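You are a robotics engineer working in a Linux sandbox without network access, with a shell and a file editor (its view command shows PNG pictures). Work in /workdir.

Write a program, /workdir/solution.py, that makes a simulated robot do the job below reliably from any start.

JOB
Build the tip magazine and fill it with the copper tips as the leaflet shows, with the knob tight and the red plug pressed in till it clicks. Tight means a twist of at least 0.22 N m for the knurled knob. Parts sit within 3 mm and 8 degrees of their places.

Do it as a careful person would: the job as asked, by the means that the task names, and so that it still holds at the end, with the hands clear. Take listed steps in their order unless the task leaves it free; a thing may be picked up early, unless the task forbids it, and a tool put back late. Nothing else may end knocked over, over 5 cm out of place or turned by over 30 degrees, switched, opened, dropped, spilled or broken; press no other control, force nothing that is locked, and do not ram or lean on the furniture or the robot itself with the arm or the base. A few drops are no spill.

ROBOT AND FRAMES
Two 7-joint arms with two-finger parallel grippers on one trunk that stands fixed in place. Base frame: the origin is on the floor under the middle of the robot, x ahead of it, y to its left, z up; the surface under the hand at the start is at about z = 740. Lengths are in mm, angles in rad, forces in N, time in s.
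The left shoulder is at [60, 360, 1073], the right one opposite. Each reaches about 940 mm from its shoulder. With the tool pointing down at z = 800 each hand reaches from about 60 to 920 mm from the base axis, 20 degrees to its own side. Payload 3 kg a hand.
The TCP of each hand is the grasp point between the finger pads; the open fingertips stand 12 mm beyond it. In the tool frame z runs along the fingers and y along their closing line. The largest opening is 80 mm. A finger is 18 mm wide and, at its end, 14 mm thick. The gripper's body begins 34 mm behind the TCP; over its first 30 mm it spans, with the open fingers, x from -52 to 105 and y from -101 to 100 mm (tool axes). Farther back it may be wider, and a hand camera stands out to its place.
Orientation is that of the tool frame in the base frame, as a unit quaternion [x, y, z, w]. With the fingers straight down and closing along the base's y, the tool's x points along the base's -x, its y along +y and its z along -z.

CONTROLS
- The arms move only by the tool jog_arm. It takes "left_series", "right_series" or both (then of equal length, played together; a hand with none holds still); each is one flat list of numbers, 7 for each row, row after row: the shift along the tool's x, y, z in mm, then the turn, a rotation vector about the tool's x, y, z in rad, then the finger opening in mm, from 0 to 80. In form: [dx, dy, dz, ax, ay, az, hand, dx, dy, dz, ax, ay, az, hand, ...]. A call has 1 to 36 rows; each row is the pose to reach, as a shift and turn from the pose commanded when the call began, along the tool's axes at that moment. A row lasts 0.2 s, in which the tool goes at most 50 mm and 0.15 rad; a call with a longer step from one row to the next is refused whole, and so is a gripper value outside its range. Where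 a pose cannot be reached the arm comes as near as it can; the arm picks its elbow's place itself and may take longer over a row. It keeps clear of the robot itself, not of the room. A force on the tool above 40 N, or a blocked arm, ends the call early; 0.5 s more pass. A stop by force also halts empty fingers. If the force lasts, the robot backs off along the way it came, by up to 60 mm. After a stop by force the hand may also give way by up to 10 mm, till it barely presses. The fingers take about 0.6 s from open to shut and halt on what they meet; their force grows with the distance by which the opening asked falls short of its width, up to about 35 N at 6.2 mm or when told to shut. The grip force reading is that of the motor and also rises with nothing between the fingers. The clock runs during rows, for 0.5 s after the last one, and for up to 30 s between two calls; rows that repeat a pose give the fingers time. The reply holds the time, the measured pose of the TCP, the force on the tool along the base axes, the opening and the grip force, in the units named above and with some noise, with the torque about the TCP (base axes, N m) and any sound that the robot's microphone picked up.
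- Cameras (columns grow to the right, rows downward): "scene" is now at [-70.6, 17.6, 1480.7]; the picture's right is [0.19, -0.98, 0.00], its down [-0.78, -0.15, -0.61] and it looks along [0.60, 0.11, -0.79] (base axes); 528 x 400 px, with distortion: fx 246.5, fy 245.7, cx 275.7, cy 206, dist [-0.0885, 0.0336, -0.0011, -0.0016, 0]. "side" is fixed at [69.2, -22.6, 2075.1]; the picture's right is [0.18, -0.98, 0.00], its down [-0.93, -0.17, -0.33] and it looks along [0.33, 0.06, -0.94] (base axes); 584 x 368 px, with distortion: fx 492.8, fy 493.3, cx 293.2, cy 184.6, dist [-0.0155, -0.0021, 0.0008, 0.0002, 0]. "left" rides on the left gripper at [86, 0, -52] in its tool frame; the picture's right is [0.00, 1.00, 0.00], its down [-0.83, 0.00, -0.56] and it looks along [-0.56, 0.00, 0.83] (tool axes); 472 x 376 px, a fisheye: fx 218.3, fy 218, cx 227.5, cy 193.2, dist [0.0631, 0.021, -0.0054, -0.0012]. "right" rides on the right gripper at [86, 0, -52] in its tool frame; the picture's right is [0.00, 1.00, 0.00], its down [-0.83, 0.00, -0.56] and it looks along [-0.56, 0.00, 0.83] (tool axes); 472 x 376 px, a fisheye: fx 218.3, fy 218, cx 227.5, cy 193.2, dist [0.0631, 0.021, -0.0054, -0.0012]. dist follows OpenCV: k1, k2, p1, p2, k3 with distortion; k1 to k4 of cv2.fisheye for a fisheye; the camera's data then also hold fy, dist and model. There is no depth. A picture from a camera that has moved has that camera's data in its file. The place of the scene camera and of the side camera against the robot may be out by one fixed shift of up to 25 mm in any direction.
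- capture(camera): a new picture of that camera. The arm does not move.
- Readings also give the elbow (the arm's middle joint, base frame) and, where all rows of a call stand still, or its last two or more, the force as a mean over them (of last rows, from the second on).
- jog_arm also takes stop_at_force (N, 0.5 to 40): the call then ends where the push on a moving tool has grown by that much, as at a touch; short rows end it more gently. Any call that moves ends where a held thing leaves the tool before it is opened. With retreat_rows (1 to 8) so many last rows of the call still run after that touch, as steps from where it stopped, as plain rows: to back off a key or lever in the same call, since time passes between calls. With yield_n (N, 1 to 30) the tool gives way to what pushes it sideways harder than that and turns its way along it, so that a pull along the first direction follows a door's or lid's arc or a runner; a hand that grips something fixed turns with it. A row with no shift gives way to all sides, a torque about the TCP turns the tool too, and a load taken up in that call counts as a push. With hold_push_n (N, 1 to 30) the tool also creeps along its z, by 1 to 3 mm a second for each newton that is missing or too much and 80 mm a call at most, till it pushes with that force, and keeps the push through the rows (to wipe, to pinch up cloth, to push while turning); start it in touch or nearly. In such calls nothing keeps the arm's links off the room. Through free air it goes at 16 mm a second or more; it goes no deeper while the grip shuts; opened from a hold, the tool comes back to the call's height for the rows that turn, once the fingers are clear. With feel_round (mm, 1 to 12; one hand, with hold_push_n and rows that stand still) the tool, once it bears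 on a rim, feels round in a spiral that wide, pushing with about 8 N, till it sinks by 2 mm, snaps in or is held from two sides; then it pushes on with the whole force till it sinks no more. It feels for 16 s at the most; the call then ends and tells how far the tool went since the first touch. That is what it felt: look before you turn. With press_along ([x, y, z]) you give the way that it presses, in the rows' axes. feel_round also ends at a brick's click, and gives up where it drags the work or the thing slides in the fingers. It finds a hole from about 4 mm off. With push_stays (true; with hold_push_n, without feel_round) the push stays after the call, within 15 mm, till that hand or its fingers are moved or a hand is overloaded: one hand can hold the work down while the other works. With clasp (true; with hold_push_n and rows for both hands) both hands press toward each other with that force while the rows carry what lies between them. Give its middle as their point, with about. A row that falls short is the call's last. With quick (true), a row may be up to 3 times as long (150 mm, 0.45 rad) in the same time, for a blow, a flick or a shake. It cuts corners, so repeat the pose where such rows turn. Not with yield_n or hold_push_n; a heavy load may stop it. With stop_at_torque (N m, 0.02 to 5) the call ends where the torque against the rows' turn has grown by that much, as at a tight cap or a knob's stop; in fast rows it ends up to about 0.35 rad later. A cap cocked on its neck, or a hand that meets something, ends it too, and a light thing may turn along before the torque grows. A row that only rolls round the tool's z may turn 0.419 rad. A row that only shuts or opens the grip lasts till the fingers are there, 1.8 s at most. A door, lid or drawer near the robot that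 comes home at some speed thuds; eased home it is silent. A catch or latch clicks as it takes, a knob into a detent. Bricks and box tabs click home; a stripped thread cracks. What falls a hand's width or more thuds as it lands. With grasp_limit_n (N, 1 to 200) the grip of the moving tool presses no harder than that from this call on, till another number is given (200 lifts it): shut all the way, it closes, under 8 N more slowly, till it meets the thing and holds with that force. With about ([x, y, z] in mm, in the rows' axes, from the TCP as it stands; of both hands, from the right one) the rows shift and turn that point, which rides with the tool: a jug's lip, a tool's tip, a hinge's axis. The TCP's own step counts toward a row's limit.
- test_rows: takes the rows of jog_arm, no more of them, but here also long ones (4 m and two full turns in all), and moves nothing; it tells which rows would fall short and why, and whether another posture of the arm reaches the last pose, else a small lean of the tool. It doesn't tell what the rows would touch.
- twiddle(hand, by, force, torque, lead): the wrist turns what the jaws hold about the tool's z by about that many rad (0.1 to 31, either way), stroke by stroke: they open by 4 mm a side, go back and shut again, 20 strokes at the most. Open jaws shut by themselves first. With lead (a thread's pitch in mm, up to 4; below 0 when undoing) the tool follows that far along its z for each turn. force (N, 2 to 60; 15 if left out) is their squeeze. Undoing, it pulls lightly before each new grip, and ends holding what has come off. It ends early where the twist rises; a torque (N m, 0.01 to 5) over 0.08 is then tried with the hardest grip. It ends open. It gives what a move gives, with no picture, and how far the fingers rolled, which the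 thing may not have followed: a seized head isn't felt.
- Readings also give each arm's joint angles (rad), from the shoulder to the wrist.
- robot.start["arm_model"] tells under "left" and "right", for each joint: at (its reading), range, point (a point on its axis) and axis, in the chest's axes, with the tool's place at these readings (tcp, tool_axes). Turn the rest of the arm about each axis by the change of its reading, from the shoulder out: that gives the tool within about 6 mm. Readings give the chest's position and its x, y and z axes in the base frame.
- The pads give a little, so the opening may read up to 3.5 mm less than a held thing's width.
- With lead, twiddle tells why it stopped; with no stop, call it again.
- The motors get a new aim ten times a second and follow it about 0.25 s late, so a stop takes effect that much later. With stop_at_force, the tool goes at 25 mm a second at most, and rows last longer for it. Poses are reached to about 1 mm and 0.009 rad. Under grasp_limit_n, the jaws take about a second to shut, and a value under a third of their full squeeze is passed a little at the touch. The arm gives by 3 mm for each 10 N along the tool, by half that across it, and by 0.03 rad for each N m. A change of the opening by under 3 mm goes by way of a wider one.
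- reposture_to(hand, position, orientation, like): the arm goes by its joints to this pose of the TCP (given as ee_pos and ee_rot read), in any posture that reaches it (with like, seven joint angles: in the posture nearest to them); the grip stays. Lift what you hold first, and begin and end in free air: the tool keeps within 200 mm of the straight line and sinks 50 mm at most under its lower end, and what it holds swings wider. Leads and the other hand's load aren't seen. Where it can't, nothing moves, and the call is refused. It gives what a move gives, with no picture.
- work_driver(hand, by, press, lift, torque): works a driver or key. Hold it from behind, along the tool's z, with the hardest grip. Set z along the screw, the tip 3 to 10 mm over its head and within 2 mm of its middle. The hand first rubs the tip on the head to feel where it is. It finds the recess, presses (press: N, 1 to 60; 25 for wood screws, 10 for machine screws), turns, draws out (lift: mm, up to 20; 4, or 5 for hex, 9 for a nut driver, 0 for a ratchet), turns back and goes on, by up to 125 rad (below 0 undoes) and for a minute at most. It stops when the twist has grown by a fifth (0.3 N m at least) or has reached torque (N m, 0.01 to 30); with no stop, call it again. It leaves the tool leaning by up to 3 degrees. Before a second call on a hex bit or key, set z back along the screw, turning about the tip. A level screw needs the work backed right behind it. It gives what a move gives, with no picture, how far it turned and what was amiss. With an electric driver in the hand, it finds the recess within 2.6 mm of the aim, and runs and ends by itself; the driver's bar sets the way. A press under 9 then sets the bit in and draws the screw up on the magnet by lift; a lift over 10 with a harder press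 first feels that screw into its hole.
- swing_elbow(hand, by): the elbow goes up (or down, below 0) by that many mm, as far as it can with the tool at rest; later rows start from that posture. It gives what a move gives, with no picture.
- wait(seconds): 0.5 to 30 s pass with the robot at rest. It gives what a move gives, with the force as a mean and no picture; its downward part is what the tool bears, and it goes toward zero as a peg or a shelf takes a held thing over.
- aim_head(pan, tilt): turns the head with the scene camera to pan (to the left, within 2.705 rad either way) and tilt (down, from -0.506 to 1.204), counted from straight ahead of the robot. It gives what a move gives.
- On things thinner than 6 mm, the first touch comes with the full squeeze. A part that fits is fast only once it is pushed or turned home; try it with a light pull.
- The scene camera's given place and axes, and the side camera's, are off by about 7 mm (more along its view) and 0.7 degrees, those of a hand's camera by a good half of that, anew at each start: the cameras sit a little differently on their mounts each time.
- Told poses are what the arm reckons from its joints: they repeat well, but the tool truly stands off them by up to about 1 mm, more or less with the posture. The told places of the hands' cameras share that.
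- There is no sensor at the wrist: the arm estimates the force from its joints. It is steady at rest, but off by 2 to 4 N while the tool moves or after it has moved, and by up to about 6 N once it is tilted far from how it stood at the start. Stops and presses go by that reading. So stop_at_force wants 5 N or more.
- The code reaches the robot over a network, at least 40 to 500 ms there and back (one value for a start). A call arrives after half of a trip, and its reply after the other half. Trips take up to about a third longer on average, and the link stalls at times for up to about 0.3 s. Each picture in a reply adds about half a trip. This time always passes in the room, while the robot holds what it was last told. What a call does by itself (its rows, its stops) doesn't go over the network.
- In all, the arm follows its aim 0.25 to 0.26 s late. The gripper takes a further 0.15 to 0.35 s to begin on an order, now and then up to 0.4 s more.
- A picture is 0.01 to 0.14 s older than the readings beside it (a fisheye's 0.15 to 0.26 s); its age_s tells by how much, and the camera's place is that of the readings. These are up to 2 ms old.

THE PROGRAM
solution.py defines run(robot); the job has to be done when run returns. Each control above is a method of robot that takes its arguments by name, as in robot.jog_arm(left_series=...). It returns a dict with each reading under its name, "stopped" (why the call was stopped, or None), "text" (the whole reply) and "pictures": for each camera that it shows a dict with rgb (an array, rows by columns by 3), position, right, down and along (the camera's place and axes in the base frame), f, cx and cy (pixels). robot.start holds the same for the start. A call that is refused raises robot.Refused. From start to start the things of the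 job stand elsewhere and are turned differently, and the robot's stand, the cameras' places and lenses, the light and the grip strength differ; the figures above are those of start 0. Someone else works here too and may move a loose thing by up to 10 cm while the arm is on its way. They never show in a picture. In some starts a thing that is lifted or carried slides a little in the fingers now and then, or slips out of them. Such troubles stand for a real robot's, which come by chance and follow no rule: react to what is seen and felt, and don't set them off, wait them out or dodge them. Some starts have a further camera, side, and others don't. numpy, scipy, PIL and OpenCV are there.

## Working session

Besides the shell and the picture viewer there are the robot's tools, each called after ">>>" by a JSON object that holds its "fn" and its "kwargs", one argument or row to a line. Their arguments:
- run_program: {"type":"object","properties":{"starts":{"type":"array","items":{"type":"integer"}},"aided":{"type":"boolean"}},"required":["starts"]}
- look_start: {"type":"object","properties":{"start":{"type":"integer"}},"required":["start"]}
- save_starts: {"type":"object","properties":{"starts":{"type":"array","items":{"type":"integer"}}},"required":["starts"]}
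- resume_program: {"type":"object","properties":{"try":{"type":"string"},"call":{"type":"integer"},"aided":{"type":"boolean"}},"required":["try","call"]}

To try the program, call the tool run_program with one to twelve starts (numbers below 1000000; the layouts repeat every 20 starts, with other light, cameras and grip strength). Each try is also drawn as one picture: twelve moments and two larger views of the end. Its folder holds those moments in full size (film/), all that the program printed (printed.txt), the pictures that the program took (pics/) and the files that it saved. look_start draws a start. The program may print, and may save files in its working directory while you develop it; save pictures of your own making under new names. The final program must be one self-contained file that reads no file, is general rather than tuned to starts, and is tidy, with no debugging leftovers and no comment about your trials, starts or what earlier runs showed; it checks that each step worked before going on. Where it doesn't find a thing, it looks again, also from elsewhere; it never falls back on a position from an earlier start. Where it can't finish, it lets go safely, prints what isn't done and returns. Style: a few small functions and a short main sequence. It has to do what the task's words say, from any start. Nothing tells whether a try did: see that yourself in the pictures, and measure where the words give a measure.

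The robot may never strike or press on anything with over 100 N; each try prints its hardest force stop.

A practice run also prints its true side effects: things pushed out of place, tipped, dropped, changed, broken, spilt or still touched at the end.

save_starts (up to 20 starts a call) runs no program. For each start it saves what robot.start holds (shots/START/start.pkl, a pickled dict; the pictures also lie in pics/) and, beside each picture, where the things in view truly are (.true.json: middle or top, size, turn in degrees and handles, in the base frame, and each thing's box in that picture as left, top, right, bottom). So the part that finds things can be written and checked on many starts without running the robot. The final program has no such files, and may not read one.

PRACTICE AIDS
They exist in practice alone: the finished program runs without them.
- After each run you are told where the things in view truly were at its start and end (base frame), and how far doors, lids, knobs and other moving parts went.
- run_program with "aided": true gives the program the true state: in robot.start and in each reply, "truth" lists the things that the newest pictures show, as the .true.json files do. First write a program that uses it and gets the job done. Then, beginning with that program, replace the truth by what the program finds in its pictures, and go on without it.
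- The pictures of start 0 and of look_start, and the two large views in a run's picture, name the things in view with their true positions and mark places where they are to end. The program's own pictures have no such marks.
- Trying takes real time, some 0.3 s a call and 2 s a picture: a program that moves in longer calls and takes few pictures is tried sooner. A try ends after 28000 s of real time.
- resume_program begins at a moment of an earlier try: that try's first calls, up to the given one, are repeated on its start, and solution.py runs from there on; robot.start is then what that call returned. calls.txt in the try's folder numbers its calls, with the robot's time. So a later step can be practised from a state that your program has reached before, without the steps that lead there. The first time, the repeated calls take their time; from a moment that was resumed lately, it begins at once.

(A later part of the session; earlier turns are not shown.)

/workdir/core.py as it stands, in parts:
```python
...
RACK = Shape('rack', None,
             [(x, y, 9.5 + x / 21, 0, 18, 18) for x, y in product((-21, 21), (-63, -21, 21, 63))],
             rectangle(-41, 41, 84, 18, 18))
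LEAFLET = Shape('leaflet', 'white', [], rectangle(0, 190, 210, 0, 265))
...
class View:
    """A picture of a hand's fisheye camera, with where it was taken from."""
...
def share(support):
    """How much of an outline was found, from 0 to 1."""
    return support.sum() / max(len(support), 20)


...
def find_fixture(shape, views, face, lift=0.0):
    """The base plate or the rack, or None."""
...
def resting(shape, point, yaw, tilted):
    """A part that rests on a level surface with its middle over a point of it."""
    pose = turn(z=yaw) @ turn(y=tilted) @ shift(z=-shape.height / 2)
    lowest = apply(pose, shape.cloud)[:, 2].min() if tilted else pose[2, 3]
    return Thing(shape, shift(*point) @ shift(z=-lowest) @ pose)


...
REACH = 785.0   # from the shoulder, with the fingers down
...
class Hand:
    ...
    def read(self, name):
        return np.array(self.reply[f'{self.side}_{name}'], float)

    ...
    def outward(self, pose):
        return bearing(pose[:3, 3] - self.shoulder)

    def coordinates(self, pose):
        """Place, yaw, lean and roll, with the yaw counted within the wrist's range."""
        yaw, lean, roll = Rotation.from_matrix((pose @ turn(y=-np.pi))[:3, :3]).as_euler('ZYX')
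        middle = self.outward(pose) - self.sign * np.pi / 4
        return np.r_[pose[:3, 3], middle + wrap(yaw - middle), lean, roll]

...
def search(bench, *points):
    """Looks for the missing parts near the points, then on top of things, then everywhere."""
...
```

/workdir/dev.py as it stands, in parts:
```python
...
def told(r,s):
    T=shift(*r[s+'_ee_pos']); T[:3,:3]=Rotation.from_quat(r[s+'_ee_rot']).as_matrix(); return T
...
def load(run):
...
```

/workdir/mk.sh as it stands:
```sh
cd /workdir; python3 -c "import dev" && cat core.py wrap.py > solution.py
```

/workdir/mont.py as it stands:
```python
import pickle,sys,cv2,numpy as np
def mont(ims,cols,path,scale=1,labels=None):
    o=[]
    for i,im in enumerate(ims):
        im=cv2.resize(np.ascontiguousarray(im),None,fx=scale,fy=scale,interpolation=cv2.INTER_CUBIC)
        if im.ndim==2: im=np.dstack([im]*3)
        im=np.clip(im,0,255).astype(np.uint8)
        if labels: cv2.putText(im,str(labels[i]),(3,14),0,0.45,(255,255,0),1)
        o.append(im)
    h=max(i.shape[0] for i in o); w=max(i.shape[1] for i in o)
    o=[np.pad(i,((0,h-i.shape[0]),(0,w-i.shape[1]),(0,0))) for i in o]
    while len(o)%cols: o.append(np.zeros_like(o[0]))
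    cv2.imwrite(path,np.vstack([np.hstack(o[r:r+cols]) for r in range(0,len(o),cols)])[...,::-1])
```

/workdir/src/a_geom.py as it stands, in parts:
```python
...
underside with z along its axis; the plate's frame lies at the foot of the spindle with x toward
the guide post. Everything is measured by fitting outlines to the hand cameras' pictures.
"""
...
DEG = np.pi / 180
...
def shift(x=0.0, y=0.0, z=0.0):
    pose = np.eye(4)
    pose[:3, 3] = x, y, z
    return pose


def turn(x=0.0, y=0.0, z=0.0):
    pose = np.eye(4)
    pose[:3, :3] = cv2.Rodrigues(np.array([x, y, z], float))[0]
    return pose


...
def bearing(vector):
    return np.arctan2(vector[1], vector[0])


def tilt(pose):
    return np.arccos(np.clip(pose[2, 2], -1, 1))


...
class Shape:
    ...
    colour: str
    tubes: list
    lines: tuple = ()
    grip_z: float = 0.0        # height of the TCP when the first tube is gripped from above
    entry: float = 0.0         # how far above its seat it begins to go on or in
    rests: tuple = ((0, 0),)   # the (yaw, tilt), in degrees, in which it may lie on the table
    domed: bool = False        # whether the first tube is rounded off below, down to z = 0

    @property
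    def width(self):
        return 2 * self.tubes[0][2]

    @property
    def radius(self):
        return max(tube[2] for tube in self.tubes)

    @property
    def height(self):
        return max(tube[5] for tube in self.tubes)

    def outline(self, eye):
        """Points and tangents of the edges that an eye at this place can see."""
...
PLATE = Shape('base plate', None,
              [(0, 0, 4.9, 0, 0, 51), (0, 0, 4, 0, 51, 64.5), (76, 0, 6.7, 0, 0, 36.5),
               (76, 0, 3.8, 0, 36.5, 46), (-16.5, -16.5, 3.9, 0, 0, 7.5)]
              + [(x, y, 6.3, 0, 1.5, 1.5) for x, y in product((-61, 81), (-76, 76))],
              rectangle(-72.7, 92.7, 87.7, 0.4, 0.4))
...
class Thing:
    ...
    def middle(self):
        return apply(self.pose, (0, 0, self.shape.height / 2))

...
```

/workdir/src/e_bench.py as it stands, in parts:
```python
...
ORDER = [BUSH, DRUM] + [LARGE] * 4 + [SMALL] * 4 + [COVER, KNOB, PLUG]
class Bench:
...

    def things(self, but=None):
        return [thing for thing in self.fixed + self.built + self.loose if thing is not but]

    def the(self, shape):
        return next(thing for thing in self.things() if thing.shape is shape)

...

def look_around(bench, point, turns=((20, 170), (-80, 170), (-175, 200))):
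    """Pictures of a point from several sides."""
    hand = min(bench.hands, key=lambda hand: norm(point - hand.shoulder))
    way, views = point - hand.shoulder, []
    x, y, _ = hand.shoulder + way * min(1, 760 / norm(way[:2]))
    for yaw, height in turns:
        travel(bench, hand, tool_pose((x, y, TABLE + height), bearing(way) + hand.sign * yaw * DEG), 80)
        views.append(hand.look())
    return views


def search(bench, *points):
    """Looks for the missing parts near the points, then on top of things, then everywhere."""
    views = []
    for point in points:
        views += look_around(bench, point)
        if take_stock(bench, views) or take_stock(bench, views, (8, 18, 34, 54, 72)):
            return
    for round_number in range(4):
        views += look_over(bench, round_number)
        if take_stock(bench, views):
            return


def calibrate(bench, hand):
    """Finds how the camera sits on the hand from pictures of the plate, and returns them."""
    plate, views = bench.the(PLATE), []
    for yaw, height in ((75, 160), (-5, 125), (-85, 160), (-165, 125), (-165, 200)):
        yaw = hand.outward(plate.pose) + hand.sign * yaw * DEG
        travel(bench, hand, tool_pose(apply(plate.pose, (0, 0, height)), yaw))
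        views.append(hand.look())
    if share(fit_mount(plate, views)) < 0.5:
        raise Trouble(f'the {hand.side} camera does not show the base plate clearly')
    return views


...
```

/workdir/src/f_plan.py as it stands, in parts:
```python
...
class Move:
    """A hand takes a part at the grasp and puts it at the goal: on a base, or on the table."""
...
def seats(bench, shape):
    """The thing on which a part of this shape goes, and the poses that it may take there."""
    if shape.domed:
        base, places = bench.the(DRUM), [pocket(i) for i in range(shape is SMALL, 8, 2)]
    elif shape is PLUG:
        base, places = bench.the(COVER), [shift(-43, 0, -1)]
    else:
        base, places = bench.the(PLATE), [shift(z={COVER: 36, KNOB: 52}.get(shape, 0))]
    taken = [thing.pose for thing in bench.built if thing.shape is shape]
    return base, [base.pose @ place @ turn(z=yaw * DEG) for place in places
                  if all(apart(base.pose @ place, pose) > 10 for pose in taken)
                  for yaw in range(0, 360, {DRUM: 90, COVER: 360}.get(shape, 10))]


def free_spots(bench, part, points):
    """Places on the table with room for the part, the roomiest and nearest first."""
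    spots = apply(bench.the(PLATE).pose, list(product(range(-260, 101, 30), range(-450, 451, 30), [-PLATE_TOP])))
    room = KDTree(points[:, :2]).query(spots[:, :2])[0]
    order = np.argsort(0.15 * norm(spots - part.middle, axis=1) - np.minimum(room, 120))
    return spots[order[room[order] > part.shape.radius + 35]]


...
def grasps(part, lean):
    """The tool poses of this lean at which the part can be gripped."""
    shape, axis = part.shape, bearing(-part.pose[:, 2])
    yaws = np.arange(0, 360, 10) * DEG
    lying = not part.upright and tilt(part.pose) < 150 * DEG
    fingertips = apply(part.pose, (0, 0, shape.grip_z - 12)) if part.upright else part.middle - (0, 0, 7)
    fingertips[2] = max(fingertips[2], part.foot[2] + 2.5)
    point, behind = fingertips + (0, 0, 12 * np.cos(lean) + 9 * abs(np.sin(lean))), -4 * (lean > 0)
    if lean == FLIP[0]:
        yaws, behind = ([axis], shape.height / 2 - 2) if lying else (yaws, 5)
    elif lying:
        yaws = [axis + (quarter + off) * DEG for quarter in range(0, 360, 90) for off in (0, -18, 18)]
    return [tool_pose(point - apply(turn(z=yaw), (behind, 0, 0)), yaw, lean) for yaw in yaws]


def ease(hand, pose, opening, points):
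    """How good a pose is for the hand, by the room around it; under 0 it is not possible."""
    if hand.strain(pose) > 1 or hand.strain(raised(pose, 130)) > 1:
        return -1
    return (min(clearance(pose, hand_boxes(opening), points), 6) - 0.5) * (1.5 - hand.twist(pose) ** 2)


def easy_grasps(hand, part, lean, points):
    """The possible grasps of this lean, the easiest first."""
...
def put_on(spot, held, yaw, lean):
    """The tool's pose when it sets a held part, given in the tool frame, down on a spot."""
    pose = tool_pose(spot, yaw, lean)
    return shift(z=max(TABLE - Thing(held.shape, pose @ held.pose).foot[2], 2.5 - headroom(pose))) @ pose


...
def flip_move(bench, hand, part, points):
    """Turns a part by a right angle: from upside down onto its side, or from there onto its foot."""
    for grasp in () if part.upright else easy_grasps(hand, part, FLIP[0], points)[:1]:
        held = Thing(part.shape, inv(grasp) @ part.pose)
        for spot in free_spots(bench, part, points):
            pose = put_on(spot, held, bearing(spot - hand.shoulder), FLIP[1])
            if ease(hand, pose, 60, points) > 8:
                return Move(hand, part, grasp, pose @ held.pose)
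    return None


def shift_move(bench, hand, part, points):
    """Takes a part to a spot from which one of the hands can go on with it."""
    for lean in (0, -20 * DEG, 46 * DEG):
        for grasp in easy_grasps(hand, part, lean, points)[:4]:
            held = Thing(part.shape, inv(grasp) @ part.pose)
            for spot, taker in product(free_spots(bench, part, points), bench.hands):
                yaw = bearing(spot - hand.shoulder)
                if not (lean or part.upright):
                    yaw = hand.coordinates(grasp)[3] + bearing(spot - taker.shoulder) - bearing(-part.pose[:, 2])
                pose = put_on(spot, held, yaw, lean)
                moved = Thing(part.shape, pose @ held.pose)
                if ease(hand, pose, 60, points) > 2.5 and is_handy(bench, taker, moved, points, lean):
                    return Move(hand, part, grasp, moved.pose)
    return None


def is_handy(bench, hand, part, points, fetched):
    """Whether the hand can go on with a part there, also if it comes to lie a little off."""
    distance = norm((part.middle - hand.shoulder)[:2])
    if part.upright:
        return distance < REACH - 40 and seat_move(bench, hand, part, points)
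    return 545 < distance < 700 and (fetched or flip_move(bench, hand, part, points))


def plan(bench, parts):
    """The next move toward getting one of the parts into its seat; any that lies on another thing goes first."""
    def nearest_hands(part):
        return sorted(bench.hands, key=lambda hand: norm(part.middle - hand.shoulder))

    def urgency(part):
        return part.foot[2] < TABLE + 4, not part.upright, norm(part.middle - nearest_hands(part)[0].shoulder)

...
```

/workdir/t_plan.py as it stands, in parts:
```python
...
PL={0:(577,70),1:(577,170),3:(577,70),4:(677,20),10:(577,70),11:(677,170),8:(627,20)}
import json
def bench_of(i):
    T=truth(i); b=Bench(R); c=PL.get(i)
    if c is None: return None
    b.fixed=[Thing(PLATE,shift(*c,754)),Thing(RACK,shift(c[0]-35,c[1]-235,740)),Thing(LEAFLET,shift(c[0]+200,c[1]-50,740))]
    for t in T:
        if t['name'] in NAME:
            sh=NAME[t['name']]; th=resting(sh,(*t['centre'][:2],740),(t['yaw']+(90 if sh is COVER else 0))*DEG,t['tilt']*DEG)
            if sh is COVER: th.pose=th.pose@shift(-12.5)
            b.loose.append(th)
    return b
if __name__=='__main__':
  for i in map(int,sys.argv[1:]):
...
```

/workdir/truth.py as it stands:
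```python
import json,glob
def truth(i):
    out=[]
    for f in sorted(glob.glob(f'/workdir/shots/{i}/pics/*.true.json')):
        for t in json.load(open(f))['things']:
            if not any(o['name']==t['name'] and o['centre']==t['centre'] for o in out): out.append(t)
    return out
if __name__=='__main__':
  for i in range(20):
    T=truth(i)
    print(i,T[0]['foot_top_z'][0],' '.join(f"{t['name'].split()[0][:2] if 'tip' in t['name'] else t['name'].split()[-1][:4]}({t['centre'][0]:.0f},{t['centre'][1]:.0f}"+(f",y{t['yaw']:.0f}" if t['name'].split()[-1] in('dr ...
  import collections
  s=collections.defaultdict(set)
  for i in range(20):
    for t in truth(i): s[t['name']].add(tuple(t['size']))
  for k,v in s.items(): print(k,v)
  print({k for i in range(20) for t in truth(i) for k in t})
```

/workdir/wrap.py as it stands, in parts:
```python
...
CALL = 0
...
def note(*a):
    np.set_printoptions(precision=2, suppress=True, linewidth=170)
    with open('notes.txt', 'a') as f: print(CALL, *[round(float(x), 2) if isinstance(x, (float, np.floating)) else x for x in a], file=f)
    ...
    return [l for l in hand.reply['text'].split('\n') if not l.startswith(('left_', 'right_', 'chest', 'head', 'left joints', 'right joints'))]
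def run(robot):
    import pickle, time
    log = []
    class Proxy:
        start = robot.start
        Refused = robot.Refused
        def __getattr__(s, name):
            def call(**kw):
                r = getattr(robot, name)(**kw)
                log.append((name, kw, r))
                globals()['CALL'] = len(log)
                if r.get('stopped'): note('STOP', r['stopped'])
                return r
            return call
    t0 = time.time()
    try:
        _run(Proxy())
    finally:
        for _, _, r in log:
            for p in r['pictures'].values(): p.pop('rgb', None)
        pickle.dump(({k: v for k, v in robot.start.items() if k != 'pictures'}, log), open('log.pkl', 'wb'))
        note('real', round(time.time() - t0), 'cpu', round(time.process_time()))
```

```bash
cd /workdir; python3 - <<'E'
s=open('src/f_plan.py').read()
s=s.replace("if ease(hand, pose, 60, points) > 8:","if ease(hand, pose, 60, points) > 7:")
a=s.index("def shift_move"); b=s.index("def is_handy")
s=s[:a]+'''def shift_move(bench, hand, part, points):
    """Takes a part to a spot from which one of the hands can go on; the hand leans to fetch it from afar."""
    for lean in (0, -20 * DEG, 46 * DEG):
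        if options := easy_grasps(hand, part, lean, points):
            break
    for grasp in options[:4]:
        held = Thing(part.shape, inv(grasp) @ part.pose)
        for spot, taker in product(free_spots(bench, part, points), bench.hands):
            yaw = hand.coordinates(grasp)[3] + bearing(spot - hand.shoulder) - hand.outward(grasp)
            if part.lying and not lean:
                yaw = hand.coordinates(grasp)[3] + bearing(spot - taker.shoulder) - bearing(-part.pose[:, 2])
            pose = put_on(spot, held, yaw, lean)
            moved = Thing(part.shape, pose @ held.pose)
            if ease(hand, pose, 60, points) > 2.5 and is_handy(bench, taker, moved, points, lean):
                return Move(hand, part, grasp, moved.pose)
    return None


'''+s[b:]
s=s.replace("    lying = not part.upright and tilt(part.pose) < 150 * DEG\n","").replace("if lying else","if part.lying else").replace("elif lying:","elif part.lying:")
open('src/f_plan.py','w').write(s)
s=open('src/a_geom.py').read()
s=s.replace('''    @property
    def least_quality''','''    @property
    def lying(self):
        return 30 * DEG <= tilt(self.pose) < 150 * DEG

    @property
    def least_quality''')
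open('src/a_geom.py','w').write(s)
s=open('src/e_bench.py').read()
a=s.index("def look_around"); b=s.index("    way, views = point - hand")
s=s[:a]+'''def look_around(bench, hand, point, turns=((20, 170), (-80, 170), (-175, 200))):
    """Pictures of a point from several sides, each given as a yaw and a height above the table."""
'''+s[b:]
s=s.replace("760 / norm(way[:2])","(REACH - 10) / norm(way[:2])")
s=s.replace("look_around(bench, point)","look_around(bench, bench.hands_by_nearness(point)[0], point)")
a=s.index("    plate, views = bench.the(PLATE), []"); b=s.index("    if share(fit_mount")
s=s[:a]+'''    plate = bench.the(PLATE)
    views = look_around(bench, hand, plate.pose[:3, 3], ((75, 175), (-5, 135), (-85, 175), (-165, 135), (-165, 215)))
'''+s[b:]
s=s.replace('''    def things(self''','''    def hands_by_nearness(self, point):
        return sorted(self.hands, key=lambda hand: norm(point - hand.shoulder))

    def things(self''')
open('src/e_bench.py','w').write(s)
s=open('src/f_plan.py').read()
s=s.replace('''    def nearest_hands(part):
        return sorted(bench.hands, key=lambda hand: norm(part.middle - hand.shoulder))

''','').replace("norm(part.middle - nearest_hands(part)[0].shoulder)","min(norm(part.middle - hand.shoulder) for hand in bench.hands)").replace("nearest_hands(part)","bench.hands_by_nearness(part.middle)")
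open('src/f_plan.py','w').write(s)
s=open('wrap.py').read()
s=s.replace("    finally:\n","    except Exception as e:\n        import traceback; note('CRASH', traceback.format_exc()[-700:]); print('CRASH', e)\n    finally:\n")
open('wrap.py','w').write(s)
E
python3 - <<'E'
from dev import *
out={}
for i in range(20):
    st=pickle.load(open(f'shots/{i}/start.pkl','rb'))
    V=[View(st['pictures'][s],told(st,s),80,np.zeros(6)) for s in('left','right')]
    p=find_fixture(PLATE,V[:1],0,14) or find_fixture(PLATE,V[1:],0,14)
    out[i]=p and (int(round((p.pose[0,3]-577)/50)*50+577),int(round((p.pose[1,3]-20)/50)*50+20))
print(out)
s=open('t_plan.py').read()
s=s.replace(s[s.index('PL={'):s.index('\nimport json')],'PL='+repr(out))
s=s[:s.index("if __name__")].replace("    for t in T:\n","    for t in T:\n        if t['name']=='leaflet': b.fixed[2].pose=shift(*t['centre'][:2],740)@turn(z=(t['yaw']+90)*DEG)@shift(-95)\n").replace("    return b","    if i==11: b.fixed[2].pose=shift(968,89,740)@turn(z=-8*DEG)@shift(-95)\n    return b")+'''
def simulate(b,drop=None):
    out=[]; core.note=lambda *a:out.append(a[1][:2]+a[2][0].upper())
    for n,sh in enumerate(ORDER):
        if drop and drop[0]==n: drop[1](b,sh); out.append('DROP')
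        for k in range(9):
            m=plan(b,[p for p in b.loose if p.shape is sh])
            if not m: return out+['FAIL',str([p for p in b.loose if p.shape is sh])]
            m.part.pose=m.goal
            if m.base: b.loose.remove(m.part); b.built.append(m.part); break
            p=m.part; tl=min((r[1]*DEG for r in sh.rests),key=lambda t:abs(t-tilt(p.pose))); p.pose=resting(sh,(*p.middle[:2],740),bearing(p.pose[:,2 if 0<tl<3 else 0]),tl).pose
        else: return out+['LOOP']
    return out
if __name__=='__main__':
  for i in map(int,sys.argv[1:]):
    t0=time.time(); print(i,' '.join(simulate(bench_of(i))).replace('se',''),round(time.time()-t0,1))
'''
open('t_plan.py','w').write(s)
E
python3 t_plan.py $(seq 0 19)
```

```text
{0: (577, 70), 1: (577, 170), 2: (627, 20), 3: (577, 70), 4: (677, 20), 5: (577, 20), 6: (577, 20), 7: (577, 170), 8: (627, 20), 9: (577, 20), 10: (577, 70), 11: (677, 170), 12: (577, 70), 13: (577, 170), 14: (627, 20), 15: (577, 70), 16: (577, 170), 17: (627, 70), 18: (577, 20), 19: (577, 70)}
0 L L R R R R R R L R L L R 2.6
1 L R L R R shL flL R R L L R L L L 2.7
2 L L R R R R R R R R L L R 2.6
3 L L L R L R R R R R L R L 2.7
4 R L R R R R R R R R L R R 2.5
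5 L L R R R R L R R R L R L 2.7
6 L L R L R R R R R R L R R 2.6
7 L L R R L R L L R L L L L 2.5
8 L L R R R R R R R R L R R 2.5
9 L L L R R L R R L R L R R 2.6
10 L L R R R shR flR R R L L R L R L 2.6
11 L L L L shR L L L L L shR L shL L L R 3.1
12 L L R L R R R R R L L R R 2.4
13 L L R L R L L R L R L L L 2.7
14 L L R R R R R R R L L R R 2.5
15 L L R R R R R R R L L L R 2.4
16 L L L L R shR flR R L R L L L R R 2.3
17 R L L L R L L L R R L R R 2.6
18 L L R R R shR flL R R R R R L L L 2.5
19 L L R R R R R L R R L L R 2.5
```

```bash
cd /workdir; python3 - <<'E'
s=open('wrap.py').read()
s=s.replace("def run(robot):\n    import pickle, time\n",'''import pickle, time, os
RESUME = None
SHAPES = {s.name: s for s in ORDER + [PLATE, RACK, LEAFLET]}
STATES = {}
_plan, _survey, _mount = plan, survey, mount
def save_state(bench):
    STATES[CALL] = ([[(t.shape.name, t.pose.copy()) for t in l] for l in (bench.fixed, bench.built, bench.loose)], [(h.mount.copy(), h.aim.copy(), h.opening) for h in bench.hands])
    pickle.dump(STATES, open('states.pkl', 'wb'))
def plan(bench, parts):
    save_state(bench)
    return _plan(bench, parts)
_take_stock = take_stock
def take_stock(bench, *a):
    save_state(bench)
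    return _take_stock(bench, *a)
def survey(bench):
    if not RESUME: return _survey(bench)
    lists, hands = pickle.load(open(f'/workdir/runs/{RESUME[0]}/states.pkl', 'rb'))[RESUME[1]]
    bench.fixed, bench.built, bench.loose = [[Thing(SHAPES[n], p) for n, p in l] for l in lists]
    for h, (m, a, o) in zip(bench.hands, hands): h.mount[:] = m; h.aim = a; h.opening = o
STEP = 0
def mount(bench, shape):
    global STEP
    STEP += 1
    if len(bench.built) < STEP: _mount(bench, shape)
#EXTRA
def run(robot):
''')
s=s.replace("note('STOP', r['stopped'])","note('STOP', r['stopped'].split(';')[0][11:90])")
open('wrap.py','w').write(s)
E
sh mk.sh
```

```text
(no output)
```

>>> {"fn": "run_program", "kwargs": {
  "starts": [1,3,11,16],
  "aided": true
}}

```text
start 1: the program ran to its end; ended at 966 s after 342 calls; force stops 0; side effects: none; picture: runs/010_start1/film.png
truly, at the start (base frame, mm): bronze bush middle [648.0, 39.0, 758.0], turned 125.0 degrees; magazine drum middle [339.0, 289.0, 756.0], turned 150.0 degrees; large copper tip middle [395.0, 70.0, 753.0], turned -40.0 degrees; small copper tip middle [432.0, -169.0, 752.0], turned -104.0 degrees; large copper tip middle [537.0, 58.0, 750.0], turned 176.0 degrees; small copper tip middle [406.0, 122.0, 752.0], turned -118.0 degrees; large copper tip middle [688.0, -59.0, 753.0], turned -1.0 degrees; small copper tip middle [457.0, 183.0, 752.0], turned -141.0 degrees; large copper tip middle [627.0, -26.0, 753.0], turned -93.0 degrees; small copper tip middle [636.0, -175.0, 752.0], turned 17.0 degrees; amber magazine cover middle [592.0, 423.0, 748.0], turned 37.0 degrees; knurled knob middle [454.0, 30.0, 749.0], turned -14.0 degrees; dust plug middle [708.0, 76.0, 750.0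], turned -20.0 degrees; leaflet middle [878.0, 212.0, 873.0], turned -80.0 degrees
truly, at the end (base frame, mm): bronze bush middle [578.0, 170.0, 772.0], turned 124.0 degrees; magazine drum middle [578.0, 171.0, 770.0], turned 91.0 degrees; large copper tip middle [536.0, 170.0, 772.0], turned -1.0 degrees; small copper tip middle [547.0, 201.0, 771.0], turned -100.0 degrees; large copper tip middle [621.0, 172.0, 772.0], turned -114.0 degrees; small copper tip middle [548.0, 140.0, 771.0], turned 50.0 degrees; large copper tip middle [578.0, 214.0, 772.0], turned 27.0 degrees; small copper tip middle [608.0, 201.0, 771.0], turned -127.0 degrees; large copper tip middle [579.0, 128.0, 772.0], turned -89.0 degrees; amber magazine cover middle [591.0, 170.0, 798.0], turned -90.0 degrees; knurled knob middle [578.0, 170.0, 815.0], turned -27.0 degrees; dust plug middle [708.0, 76.0, 750.0], turned -20.0 degrees
CRASH the hand was stopped on its way

start 3: the program ran to its end; ended at 670 s after 214 calls; force stops 0; side effects: none; picture: runs/010_start3/film.png
truly, at the start (base frame, mm): bronze bush middle [712.0, 70.0, 758.0], turned 9.0 degrees; magazine drum middle [429.0, 218.0, 756.0], turned -43.0 degrees; large copper tip middle [658.0, -266.0, 753.0], turned 66.0 degrees; small copper tip middle [401.0, -277.0, 752.0], turned 70.0 degrees; large copper tip middle [599.0, 201.0, 753.0], turned -68.0 degrees; small copper tip middle [650.0, -79.0, 752.0], turned -107.0 degrees; large copper tip middle [350.0, 26.0, 753.0], turned 101.0 degrees; small copper tip middle [421.0, -182.0, 752.0], turned -61.0 degrees; large copper tip middle [460.0, -3.0, 753.0], turned 115.0 degrees; small copper tip middle [616.0, -31.0, 752.0],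 turned -114.0 degrees; amber magazine cover middle [700.0, 314.0, 748.0], turned -82.0 degrees; knurled knob middle [476.0, -340.0, 749.0], turned 125.0 degrees; dust plug middle [441.0, 71.0, 750.0], turned 73.0 degrees; leaflet middle [868.0, -18.0, 873.0], turned -89.0 degrees
truly, at the end (base frame, mm): bronze bush middle [578.0, 70.0, 772.0], turned 4.0 degrees; magazine drum middle [578.0, 70.0, 770.0], turned -90.0 degrees; large copper tip middle [622.0, 70.0, 772.0], turned 66.0 degrees; small copper tip middle [548.0, 40.0, 771.0], turned 144.0 degrees; large copper tip middle [578.0, 112.0, 772.0], turned -81.0 degrees; small copper tip middle [548.0, 101.0, 771.0], turned -132.0 degrees; large copper tip middle [536.0, 70.0, 772.0], turned 140.0 degrees; small copper tip middle [610.0, 40.0, 771.0], turned -77.0 degrees; large copper tip middle [579.0, 27.0, 772.0], turned 101.0 degrees; small copper tip middle [609.0, 101.0, 771.0], turned -80.0 degrees; amber magazine cover middle [591.0, 70.0, 798.0], turned -90.0 degrees; knurled knob middle [578.0, 70.0, 815.0], turned 159.0 degrees; dust plug middle [535.0, 70.0, 799.0], turned 83.0 degrees

start 11: the program ran to its end; ended at 807 s after 268 calls; force stops 0; side effects: none; picture: runs/010_start11/film.png
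truly, at the start (base frame, mm): bronze bush middle [540.0, 264.0, 758.0], turned -100.0 degrees; magazine drum middle [645.0, 463.0, 756.0], turned -79.0 degrees; large copper tip middle [549.0, 204.0, 753.0], turned -163.0 degrees; small copper tip middle [734.0, 18.0, 752.0], turned -135.0 degrees; large copper tip middle [817.0, 241.0, 753.0], turned 77.0 degrees; small copper tip middle [575.0, 156.0, 752.0], turned 32.0 degrees; large copper tip middle [492.0, -21.0, 753.0], turned 177.0 degrees; small copper tip middle [723.0, -65.0, 752.0], turned -154.0 degrees; large copper tip middle [597.0, -228.0, 753.0], turned 155.0 degrees; small copper tip middle [773.0, -93.0, 752.0], turned 89.0 degrees; amber magazine cover middle [928.0, 423.0, 748.0], turned 125.0 degrees; knurled knob middle [682.0, 42.0, 749.0], turned 10.0 degrees; dust plug middle [722.0, -256.0, 750.0], turned 41.0 degrees
truly, at the end (base frame, mm): bronze bush middle [678.0, 170.0, 772.0], turned -96.0 degrees; magazine drum middle [678.0, 169.0, 770.0], turned -91.0 degrees; large copper tip middle [635.0, 170.0, 772.0], turned -156.0 degrees; small copper tip middle [648.0, 200.0, 771.0], turned 158.0 degrees; large copper tip middle [721.0, 168.0, 772.0], turned 97.0 degrees; small copper tip middle [648.0, 139.0, 771.0], turned 16.0 degrees; large copper tip middle [679.0, 212.0, 772.0], turned -153.0 degrees; small copper tip middle [709.0, 199.0, 771.0], turned -144.0 degrees; large copper tip middle [678.0, 126.0, 772.0], turned -169.0 degrees; small copper tip middle [708.0, 138.0, 771.0], turned 54.0 degrees; amber magazine cover middle [691.0, 170.0, 798.0], turned -90.0 degrees; knurled knob middle [678.0, 170.0, 815.0], turned 50.0 degrees; dust plug middle [636.0, 170.0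, 799.0], turned 31.0 degrees

start 16: the program ran to its end; ended at 651 s after 251 calls; force stops 0; side effects: none; picture: runs/010_start16/film.png
truly, at the start (base frame, mm): bronze bush middle [511.0, 328.0, 758.0], turned 151.0 degrees; magazine drum middle [412.0, 456.0, 756.0], turned 38.0 degrees; large copper tip middle [628.0, 27.0, 753.0], turned 35.0 degrees; small copper tip middle [389.0, 55.0, 752.0], turned 40.0 degrees; large copper tip middle [746.0, -97.0, 753.0], turned 74.0 degrees; small copper tip middle [727.0, 24.0, 752.0], turned 165.0 degrees; large copper tip middle [577.0, -188.0, 750.0], turned 56.0 degrees; small copper tip middle [423.0, 220.0, 752.0], turned 71.0 degrees; large copper tip middle [408.0, 175.0, 753.0], turned 21.0 degrees; small copper tip middle [412.0, -146.0, 752.0], turned -2.0 degrees; amber magazine cover middle [648.0, 382.0, 748.0], turned -30.0 degrees; knurled knob middle [407.0, -12.0, 749.0], turned -143.0 degrees; dust plug middle [478.0, -241.0, 750.0], turned -122.0 degrees; leaflet middle [862.0, 207.0, 873.0], turned -89.0 degrees
truly, at the end (base frame, mm): bronze bush middle [578.0, 170.0, 772.0], turned 131.0 degrees; magazine drum middle [578.0, 170.0, 770.0], turned 0.0 degrees; large copper tip middle [579.0, 212.0, 772.0], turned 51.0 degrees; small copper tip middle [548.0, 201.0, 771.0], turned 4.0 degrees; large copper tip middle [578.0, 127.0, 772.0], turned 95.0 degrees; small copper tip middle [609.0, 139.0, 771.0], turned 69.0 degrees; large copper tip middle [622.0, 170.0, 772.0], turned -96.0 degrees; small copper tip middle [610.0, 200.0, 771.0], turned 87.0 degrees; large copper tip middle [536.0, 170.0, 772.0], turned 42.0 degrees; small copper tip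 middle [548.0, 140.0, 771.0], turned 53.0 degrees; amber magazine cover middle [590.0, 170.0, 798.0], turned -90.0 degrees; knurled knob middle [578.0, 170.0, 815.0], turned -143.0 degrees; dust plug middle [534.0, 170.0, 799.0], turned -47.0 degrees
```

```bash
cd /workdir; cat > ev.py <<'E'
import sys,glob,re
import numpy as np
for d in [x for a in sys.argv[1:] for x in sorted(glob.glob(f'/workdir/runs/{a}*'))]:
    L=open(d+'/notes.txt').read().split('\n'); print('==',d.split('/')[-1]); prev=None; mins={}; cur=''
    for l in L:
        w=l.split()
        if len(w)<2: continue
        k=w[1]; show=k not in('hover','low','shut','held','base','down','set','plan','found','stock','STOP','push','twiddle')
        vec=[np.array(x.split(),float) for x in re.findall(r'\[([-\d. ]+)\]',l)]
        if k=='plan': show=w[2]!='seat_move' and prev!='hover'; cur=' '.join(w[4:6])
        if k=='found': show=int(w[0])!=30 and int(w[0])!=31
        if k=='stock': show=not l.endswith('[]')
        if k=='STOP': show='as much as was' not in l and 'torque' not in l and 'sank' not in l
        if k in('low','held','base','set','hover'):
            q=float(w[2]) if k!='hover' else float(re.search(r' q([\d.]+)',l).group(1))
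            mins[k]=min(mins.get(k,(9,)),(q,cur.split()[0]))
            if k=='held': show=abs(vec[0]).max()>2.5 or abs(vec[1]).max()>4
            elif k!='hover': show=abs(vec[0]).max()>(1.5 if k=='set' else 2.2)
        if k=='twiddle': show='torque' in l; l=re.sub(r"'t: [\d.]+', |'stopped.*",'',l)
        if k=='push': show='snap' not in l
        if k=='feel': l+=' '+cur
        if show: print(l[:170])
        prev=k
    print('min',mins)
E
python3 ev.py 010
```

```text
== 010_start1
42 feel [ 0.87 -0.86 -0.77] bronze bush
100 plan shift_move left large tip q0.61 [536.6  57.5 749.7] t90 b86 -> [ 324.58 -142.49  749.73]
112 left large tip q0.00 [ 317.5 -130.2  749.9] t91 b118
112 plan flip_move left large tip q0.00 [ 317.5 -130.2  749.7] t90 b118 -> [315.15 -95.08 740.13]
123 left large tip q0.00 [314.6 -96.  754.2] t6 b105
158 STOP row 13 (left hand): the held thing left the tool
158 TROUBLE a part slipped out of the fingers
164 found small tip q0.73 [486.5 101.4 752.7] t180 b67
185 STOP row 23 (right hand): the held thing left the tool
185 TROUBLE a part slipped out of the fingers
191 found small tip q0.40 [580.2  39.7 747.7] t90 b-87
191 plan flip_move left small tip q0.73 [486.5 101.4 752.7] t180 b67 -> [351.48 136.58 756.62]
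203 left small tip q0.00 [340.7 144.6 756.3] t92 b143
203 plan shift_move left small tip q0.00 [340.7 144.6 747.7] t90 b143 -> [353.74 150.64 747.73]
215 left small tip q0.00 [340.  143.4 752.8] t4 b99
227 left small tip q0.00 [341.5 144.1 755.6] t94 b143
227 plan shift_move left small tip q0.00 [341.5 144.1 747.7] t90 b143 -> [353.74 150.64 747.73]
238 left small tip q0.00 [347.1 138.1 748.7] t89 b-120
238 plan flip_move right small tip q0.00 [347.1 138.1 747.7] t90 b-120 -> [343.44 132.73 740.05]
250 left small tip q0.00 [341.8 132.6 753. ] t4 b-98
264 plan shift_move left small tip q0.40 [580.2  39.7 747.7] t90 b-87 -> [383.84 180.62 747.73]
272 held 0.74 [-0.37  0.42 -1.11] [-0.13  6.15  1.35]
275 left small tip q0.00 [378.  169.2 749.3] t96 b-122
275 plan flip_move right small tip q0.00 [378.  169.2 747.7] t90 b-122 -> [343.44 132.73 740.05]
288 left small tip q0.00 [343.5 131.3 752.7] t3 b-154
330 STOP o hard, or the strokes slip, at about 0.38 N m
332 TROUBLE the knob does not sit fast
338 stock (0,) ['knob']
338 found knob q0.72 [ 359.5 -284.3  821.4] t18 b-91
340 TROUBLE the knob is not where it was
342 CRASH le "solution.py", line 1166, in mount
    search(bench, part.middle, place)
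  File "solution.py", line 811, in search
    views += look_around(bench, bench.hands_by_nearness(point)[0], point)
  File "solution.py", line 802, in look_around
    travel(bench, hand, tool_pose((x, y, TABLE + height), bearing(way) + hand.sign * yaw * DEG), 80)
  File "solution.py", line 756, in travel
    raise Trouble('the hand was stopped on its way')
<run_path>.Trouble: the hand was stopped on its way
342 real 773 cpu 34
min {'hover': (0.12, 'knob'), 'low': (0.51, 'large'), 'held': (0.56, 'small'), 'base': (0.68, 'large'), 'set': (0.72, 'drum')}
== 010_start11
42 feel [ 0.54 -0.02 -1.6 ] bronze bush
84 plan shift_move right large tip q0.45 [ 595.1 -227.8  753.7] t0 -> [ 507.84 -219.94  740.  ]
96 left large tip q0.00 [ 508.3 -219.   754.4] t1
162 plan shift_move right small tip q0.52 [771.8 -94.3 752.7] t0 -> [478.08 -99.88 740.  ]
174 left small tip q0.00 [478.7 -99.3 752.6] t0
188 plan shift_move left cover q0.40 [935.8 426.4 748. ] t0 -> [783.04 440.36 740.  ]
195 TROUBLE the hand was stopped on its way
200 left cover q0.00 [788.2 439.7 788. ] t45 b-174
202 TROUBLE the cover is not where it was
208 found cover q0.70 [796.4 441.1 748. ] t0
215 STOP row 8 (left hand): the held thing left the tool
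215 TROUBLE a part slipped out of the fingers
221 found cover q0.69 [796.5 441.2 748. ] t0
232 feel [ 1.02 -0.36 -0.13] cover q0.69
250 twiddle [ 3.57  0.16 -0.39] ['fingers rolled: 12.409', 'strokes: 6', 
268 real 677 cpu 26
min {'hover': (0.16, 'cover'), 'low': (0.63, 'knob'), 'held': (0.58, 'cover'), 'base': (0.69, 'red'), 'set': (0.7, 'drum')}
== 010_start16
52 held 0.63 [-0.18 -0.25 -0.07] [ 0.09 -0.03 -4.37]
97 plan flip_move left large tip q0.53 [ 578.4 -188.3  749.7] t90 b150 -> [314.08 -94.86 740.13]
100 plan shift_move right large tip q0.53 [ 578.  -189.4  749.7] t90 b-35 -> [ 660.24 -248.22  749.73]
112 left large tip q0.00 [ 645.7 -251.3  751.2] t89 b-170
112 plan flip_move right large tip q0.00 [ 645.7 -251.3  749.7] t90 b-170 -> [ 610.72 -281.54  740.13]
123 left large tip q0.00 [ 609.4 -281.3  753.7] t4 b-158
198 STOP row 9 (left hand): the held thing left the tool
198 TROUBLE a part slipped out of the fingers
204 found cover q0.72 [641.7 370.2 748. ] t0
229 feel [ 0.68 -1.44  0.67] knob q0.74
234 twiddle [ 0.08 -1.14 -2.33] ['fingers rolled: 4.695', 'strokes: 4', 
251 real 553 cpu 21
min {'hover': (0.49, 'large'), 'low': (0.61, 'knob'), 'held': (0.58, 'knob'), 'base': (0.68, 'knob'), 'set': (0.68, 'small')}
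== 010_start3
42 feel [ 0.82 -1.4  -0.73] bronze bush
177 feel [ 1.04 -0.76 -0.06] cover q0.48
196 twiddle [-0.03  0.11 -0.89] ['fingers rolled: 4.643', 'strokes: 4', 
214 real 561 cpu 21
min {'hover': (0.6, 'small'), 'low': (0.65, 'red'), 'held': (0.55, 'small'), 'base': (0.68, 'small'), 'set': (0.64, 'red')}
```

```bash
cd /workdir; awk '$1>=188&&$1<=236' runs/010_start11/notes.txt | cut -c1-140; echo; awk '$1>=190&&$1<=250' runs/010_start16/notes.txt | cut -c1-200;  awk '$1>=322&&$1<=332' runs/010_start1/notes.txt; python3 - <<'E'
from dev import *
V,log,M=load('010_start1')
for v in V:
    if 160<v.call<255: print(v.call,[(t['centre'],t['tilt']) for t in v.truth if t['name'].startswith('small') and t['centre'][0]<520 and t['centre'][1]>80],end='; ')
s,log=pickle.load(open('runs/010_start11/log.pkl','rb'))
for c in (193,194,195): print(log[c-1][2]['left_ee_pos'],log[c-1][2]['left_joint angles'],log[c-1][2]['text'].split('\n')[-1])
print(np.array(log[194][1]['left_series']).reshape(-1,7)[[0,3,6,9,12,-1]])
E
grep -E '^(19[0-9]|2[0-3][0-9]) hover' runs/010_start1/notes.txt
```

```text
188 set 0.88 [0.69 0.18 0.24]
188 plan shift_move left cover q0.40 [935.8 426.4 748. ] t0 -> [783.04 440.36 740.  ]
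190 hover cover q0.53 [939.9 429.8 748. ] t0
190 plan shift_move left cover q0.40 [939.9 429.8 748. ] t0 -> [782.84 441.02 740.  ]
193 low 0.67 [-0.02  0.23  0.37]
194 shut 26.5 27.6
195 TROUBLE the hand was stopped on its way
197 held 0.8 [-2.38 -0.13 -0.27] [ 0.27  0.32 -0.19]
200 left cover q0.00 [788.2 439.7 788. ] t45 b-174
200 plan seat_move left cover q0.00 [788.2 439.7 748. ] t0 -> [678.6  169.73 790.07]
202 hover cover q0.16 [790.5 440.7 748. ] t0
202 TROUBLE the cover is not where it was
208 found cover q0.70 [796.4 441.1 748. ] t0
208 stock (0,) []
208 plan seat_move left cover q0.70 [796.4 441.1 748. ] t0 -> [678.6  169.73 790.07]
210 hover cover q0.71 [796.5 440.9 748. ] t0
210 plan seat_move left cover q0.70 [796.5 440.9 748. ] t0 -> [678.6  169.73 790.07]
213 low 0.77 [0.15 0.17 0.35]
214 shut 26.9 27.6
215 STOP row 8 (left hand): the held thing left the tool
215 TROUBLE a part slipped out of the fingers
221 found cover q0.69 [796.5 441.2 748. ] t0
221 stock (0,) []
221 plan seat_move left cover q0.69 [796.5 441.2 748. ] t0 -> [678.6  169.73 790.07]
223 hover cover q0.70 [796.6 441.6 748. ] t0
223 plan seat_move left cover q0.69 [796.6 441.6 748. ] t0 -> [678.6  169.73 790.07]
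226 low 0.77 [ 0.14 -0.15  0.07]
227 shut 26.9 27.6
229 held 0.58 [ 0.1   0.65 -0.1 ] [ 0.23 -0.04  0.13]
229 base 0.9 [-0.21  0.01 -0.17] 753.9
231 STOP row 7 (left hand): the force on the tool changed by as much as was asked
231 down [-0.48  0.04 15.87] [-3.   0.5  0. ]
232 STOP row 3 (left hand): it sank and bears again, or is held from two sides
232 feel [ 1.02 -0.36 -0.13]
235 set 0.75 [ 0.64 -0.34  0.1 ]
235 plan seat_move left knob q0.63 [681.2  41.5 749.5] t0 -> [678.5  170.02 806.1 ]

191 set 0.84 [ 0.13 -0.01  0.05]
191 plan seat_move left cover q0.65 [641.4 371.  748. ] t0 -> [577.5  169.39 789.91]
193 hover cover q0.73 [641.5 370.5 748. ] t0
193 plan seat_move left cover q0.65 [641.5 370.5 748. ] t0 -> [577.5  169.39 789.91]
196 low 0.8 [-0.05  0.15  0.37]
197 shut 27.4 27.6
198 STOP row 9 (left hand): the held thing left the tool
198 TROUBLE a part slipped out of the fingers
204 found cover q0.72 [641.7 370.2 748. ] t0
204 stock (0,) []
204 plan seat_move left cover q0.72 [641.7 370.2 748. ] t0 -> [577.5  169.39 789.91]
206 hover cover q0.73 [641.9 370.2 748. ] t0
206 plan seat_move left cover q0.72 [641.9 370.2 748. ] t0 -> [577.5  169.39 789.91]
209 low 0.76 [-0.07 -0.06  0.53]
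210 shut 27.0 27.6
212 held 0.59 [0.19 0.4  0.34] [ 0.13 -0.47  0.29]
212 base 0.85 [-0.05  0.22 -0.15] 753.76
214 STOP row 11 (left hand): the force on the tool changed by as much as was asked
214 down [-0.14  0.11  0.54] [ 1.3 -1.   1.6]
217 set 0.8 [-0.69  0.13  0.3 ]
217 plan seat_move right knob q0.74 [408.4 -12.3 749.5] t0 -> [577.84 169.6  805.9 ]
220 hover knob q0.67 [407.  -11.6 749.5] t0
220 plan seat_move right knob q0.74 [407.  -11.6 749.5] t0 -> [577.84 169.6  805.9 ]
223 low 0.61 [ 0.08 -0.51  0.47]
224 shut 33.1 34
226 held 0.58 [ 0.25  0.03 -0.33] [-0.53  1.6   0.03]
226 base 0.68 [-0.26  1.   -0.06] 753.84
228 STOP row 6 (right hand): the force on the tool changed by as much as was asked
228 down [0.48 0.76 7.47] [0.2 0.9 0.1]
229 STOP row 3 (right hand): it sank and bears again, or is held from two sides
229 feel [ 0.68 -1.44  0.67]
230 twiddle [ 1.18 -0.74  4.37] ['t: 512.2', 'fingers rolled: 17.0', 'strokes: 7']
232 twiddle [ 0.28 -0.74 -1.23] ['t: 579.0', 'fingers rolled: 17.0', 'strokes: 7']
234 STOP t the wrist rose to the torque asked for
234 twiddle [ 0.08 -1.14 -2.33] ['t: 618.1', 'fingers rolled: 4.695', 'strokes: 4', 'stopped: the twist at the wrist rose to the torque asked for']
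236 set 0.77 [-0.07 -0.58  0.13]
236 plan seat_move right red plug q0.57 [ 477.5 -241.4  750.3] t0 -> [534.15 169.76 789.2 ]
238 hover red plug q0.88 [ 478.1 -240.4  750.3] t0
238 plan seat_move right red plug q0.57 [ 478.1 -240.4  750.3] t0 -> [534.15 169.76 789.2 ]
241 low 0.79 [ 0.2  -0.01 -0.24]
242 shut 14.8 15.8
244 held 0.69 [ 0.56 -0.02  1.09] [ 0.5  -1.19  0.03]
244 base 0.81 [-0.27  1.31 -0.26] 789.94
246 down [ 0.52 -0.02  1.25] [ 1.5 -0.1  2.9]
247 push [534.2 170.3 811.9] ['t: 642.0', 'heard: snap']
250 set 0.69 [ 0.2  -0.24 -0.11]
323 held 0.63 [ 0.3   0.02 -0.33] [ 0.4   0.92 -0.02]
323 base 0.7 [ 0.07 -0.09  0.22] 754.17
325 down [ 0.51  0.37 -0.19] [-0.7  0.5  1.1]
326 twiddle [0.51 1.47 4.11] ['t: 817.1', 'fingers rolled: 17.0', 'strokes: 7']
328 twiddle [-0.49  1.87 -0.49] ['t: 885.4', 'fingers rolled: 17.0', 'strokes: 7']
330 STOP o hard, or the strokes slip, at about 0.38 N m
330 twiddle [0.31 1.47 0.01] ['t: 925.3', 'fingers rolled: 4.206', 'strokes: 4', 'stopped: it turns too hard, or the strokes slip, at about 0.38 N m']
332 set 0.77 [0.17 0.27 0.18]
332 TROUBLE the knob does not sit fast
162 [([486.0, 102.0, 752.0], 180), ([457.0, 183.0, 752.0], 0)]; 164 [([486.0, 102.0, 752.0], 180), ([457.0, 183.0, 752.0], 0)]; 166 [([486.0, 102.0, 752.0], 180), ([457.0, 183.0, 752.0], 0)]; 169 [([486.0, 102.0, 752.0], 180), ([457.0, 183.0, 752.0], 0)]; 172 [([486.0, 102.0, 752.0], 180)]; 177 [([486.0, 102.0, 752.0], 180)]; 180 [([486.0, 102.0, 752.0], 180)]; 183 [([486.0, 102.0, 752.0], 180)]; 187 [([486.0, 102.0, 752.0], 180)]; 189 [([486.0, 102.0, 752.0], 180)]; 191 [([486.0, 102.0, 752.0], 180)]; 194 [([486.0, 102.0, 752.0], 180)]; 197 [([486.0, 102.0, 752.0], 180)]; 200 [([340.0, 145.0, 771.0], 94)]; 205 [([345.0, 142.0, 748.0], 90)]; 208 [([345.0, 142.0,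 748.0], 90)]; 212 [([340.0, 146.0, 771.0], 176)]; 217 [([338.0, 146.0, 752.0], 180)]; 220 [([338.0, 146.0, 752.0], 180)]; 224 [([341.0, 145.0, 771.0], 94)]; 229 [([345.0, 142.0, 748.0], 90)]; 232 [([345.0, 142.0, 748.0], 90)]; 235 [([347.0, 139.0, 762.0], 90)]; 241 [([347.0, 139.0, 748.0], 90)]; 244 [([347.0, 139.0, 748.0], 90)]; 247 [([342.0, 131.0, 766.0], 3)]; 253 [([342.0, 132.0, 752.0], 0)]; 194 hover small tip q0.71 [487.6 101.2 752.7] t180 b156
205 hover small tip q0.64 [342.7 143.5 747.7] t90 b-36
217 hover small tip q0.87 [337.9 144.4 752.6] t180 b-4
229 hover small tip q0.58 [345.7 141.3 747.7] t90 b141Traceback (most recent call last):
  File "<stdin>", line 6, in <module>
KeyError: 'left_ee_pos'
```

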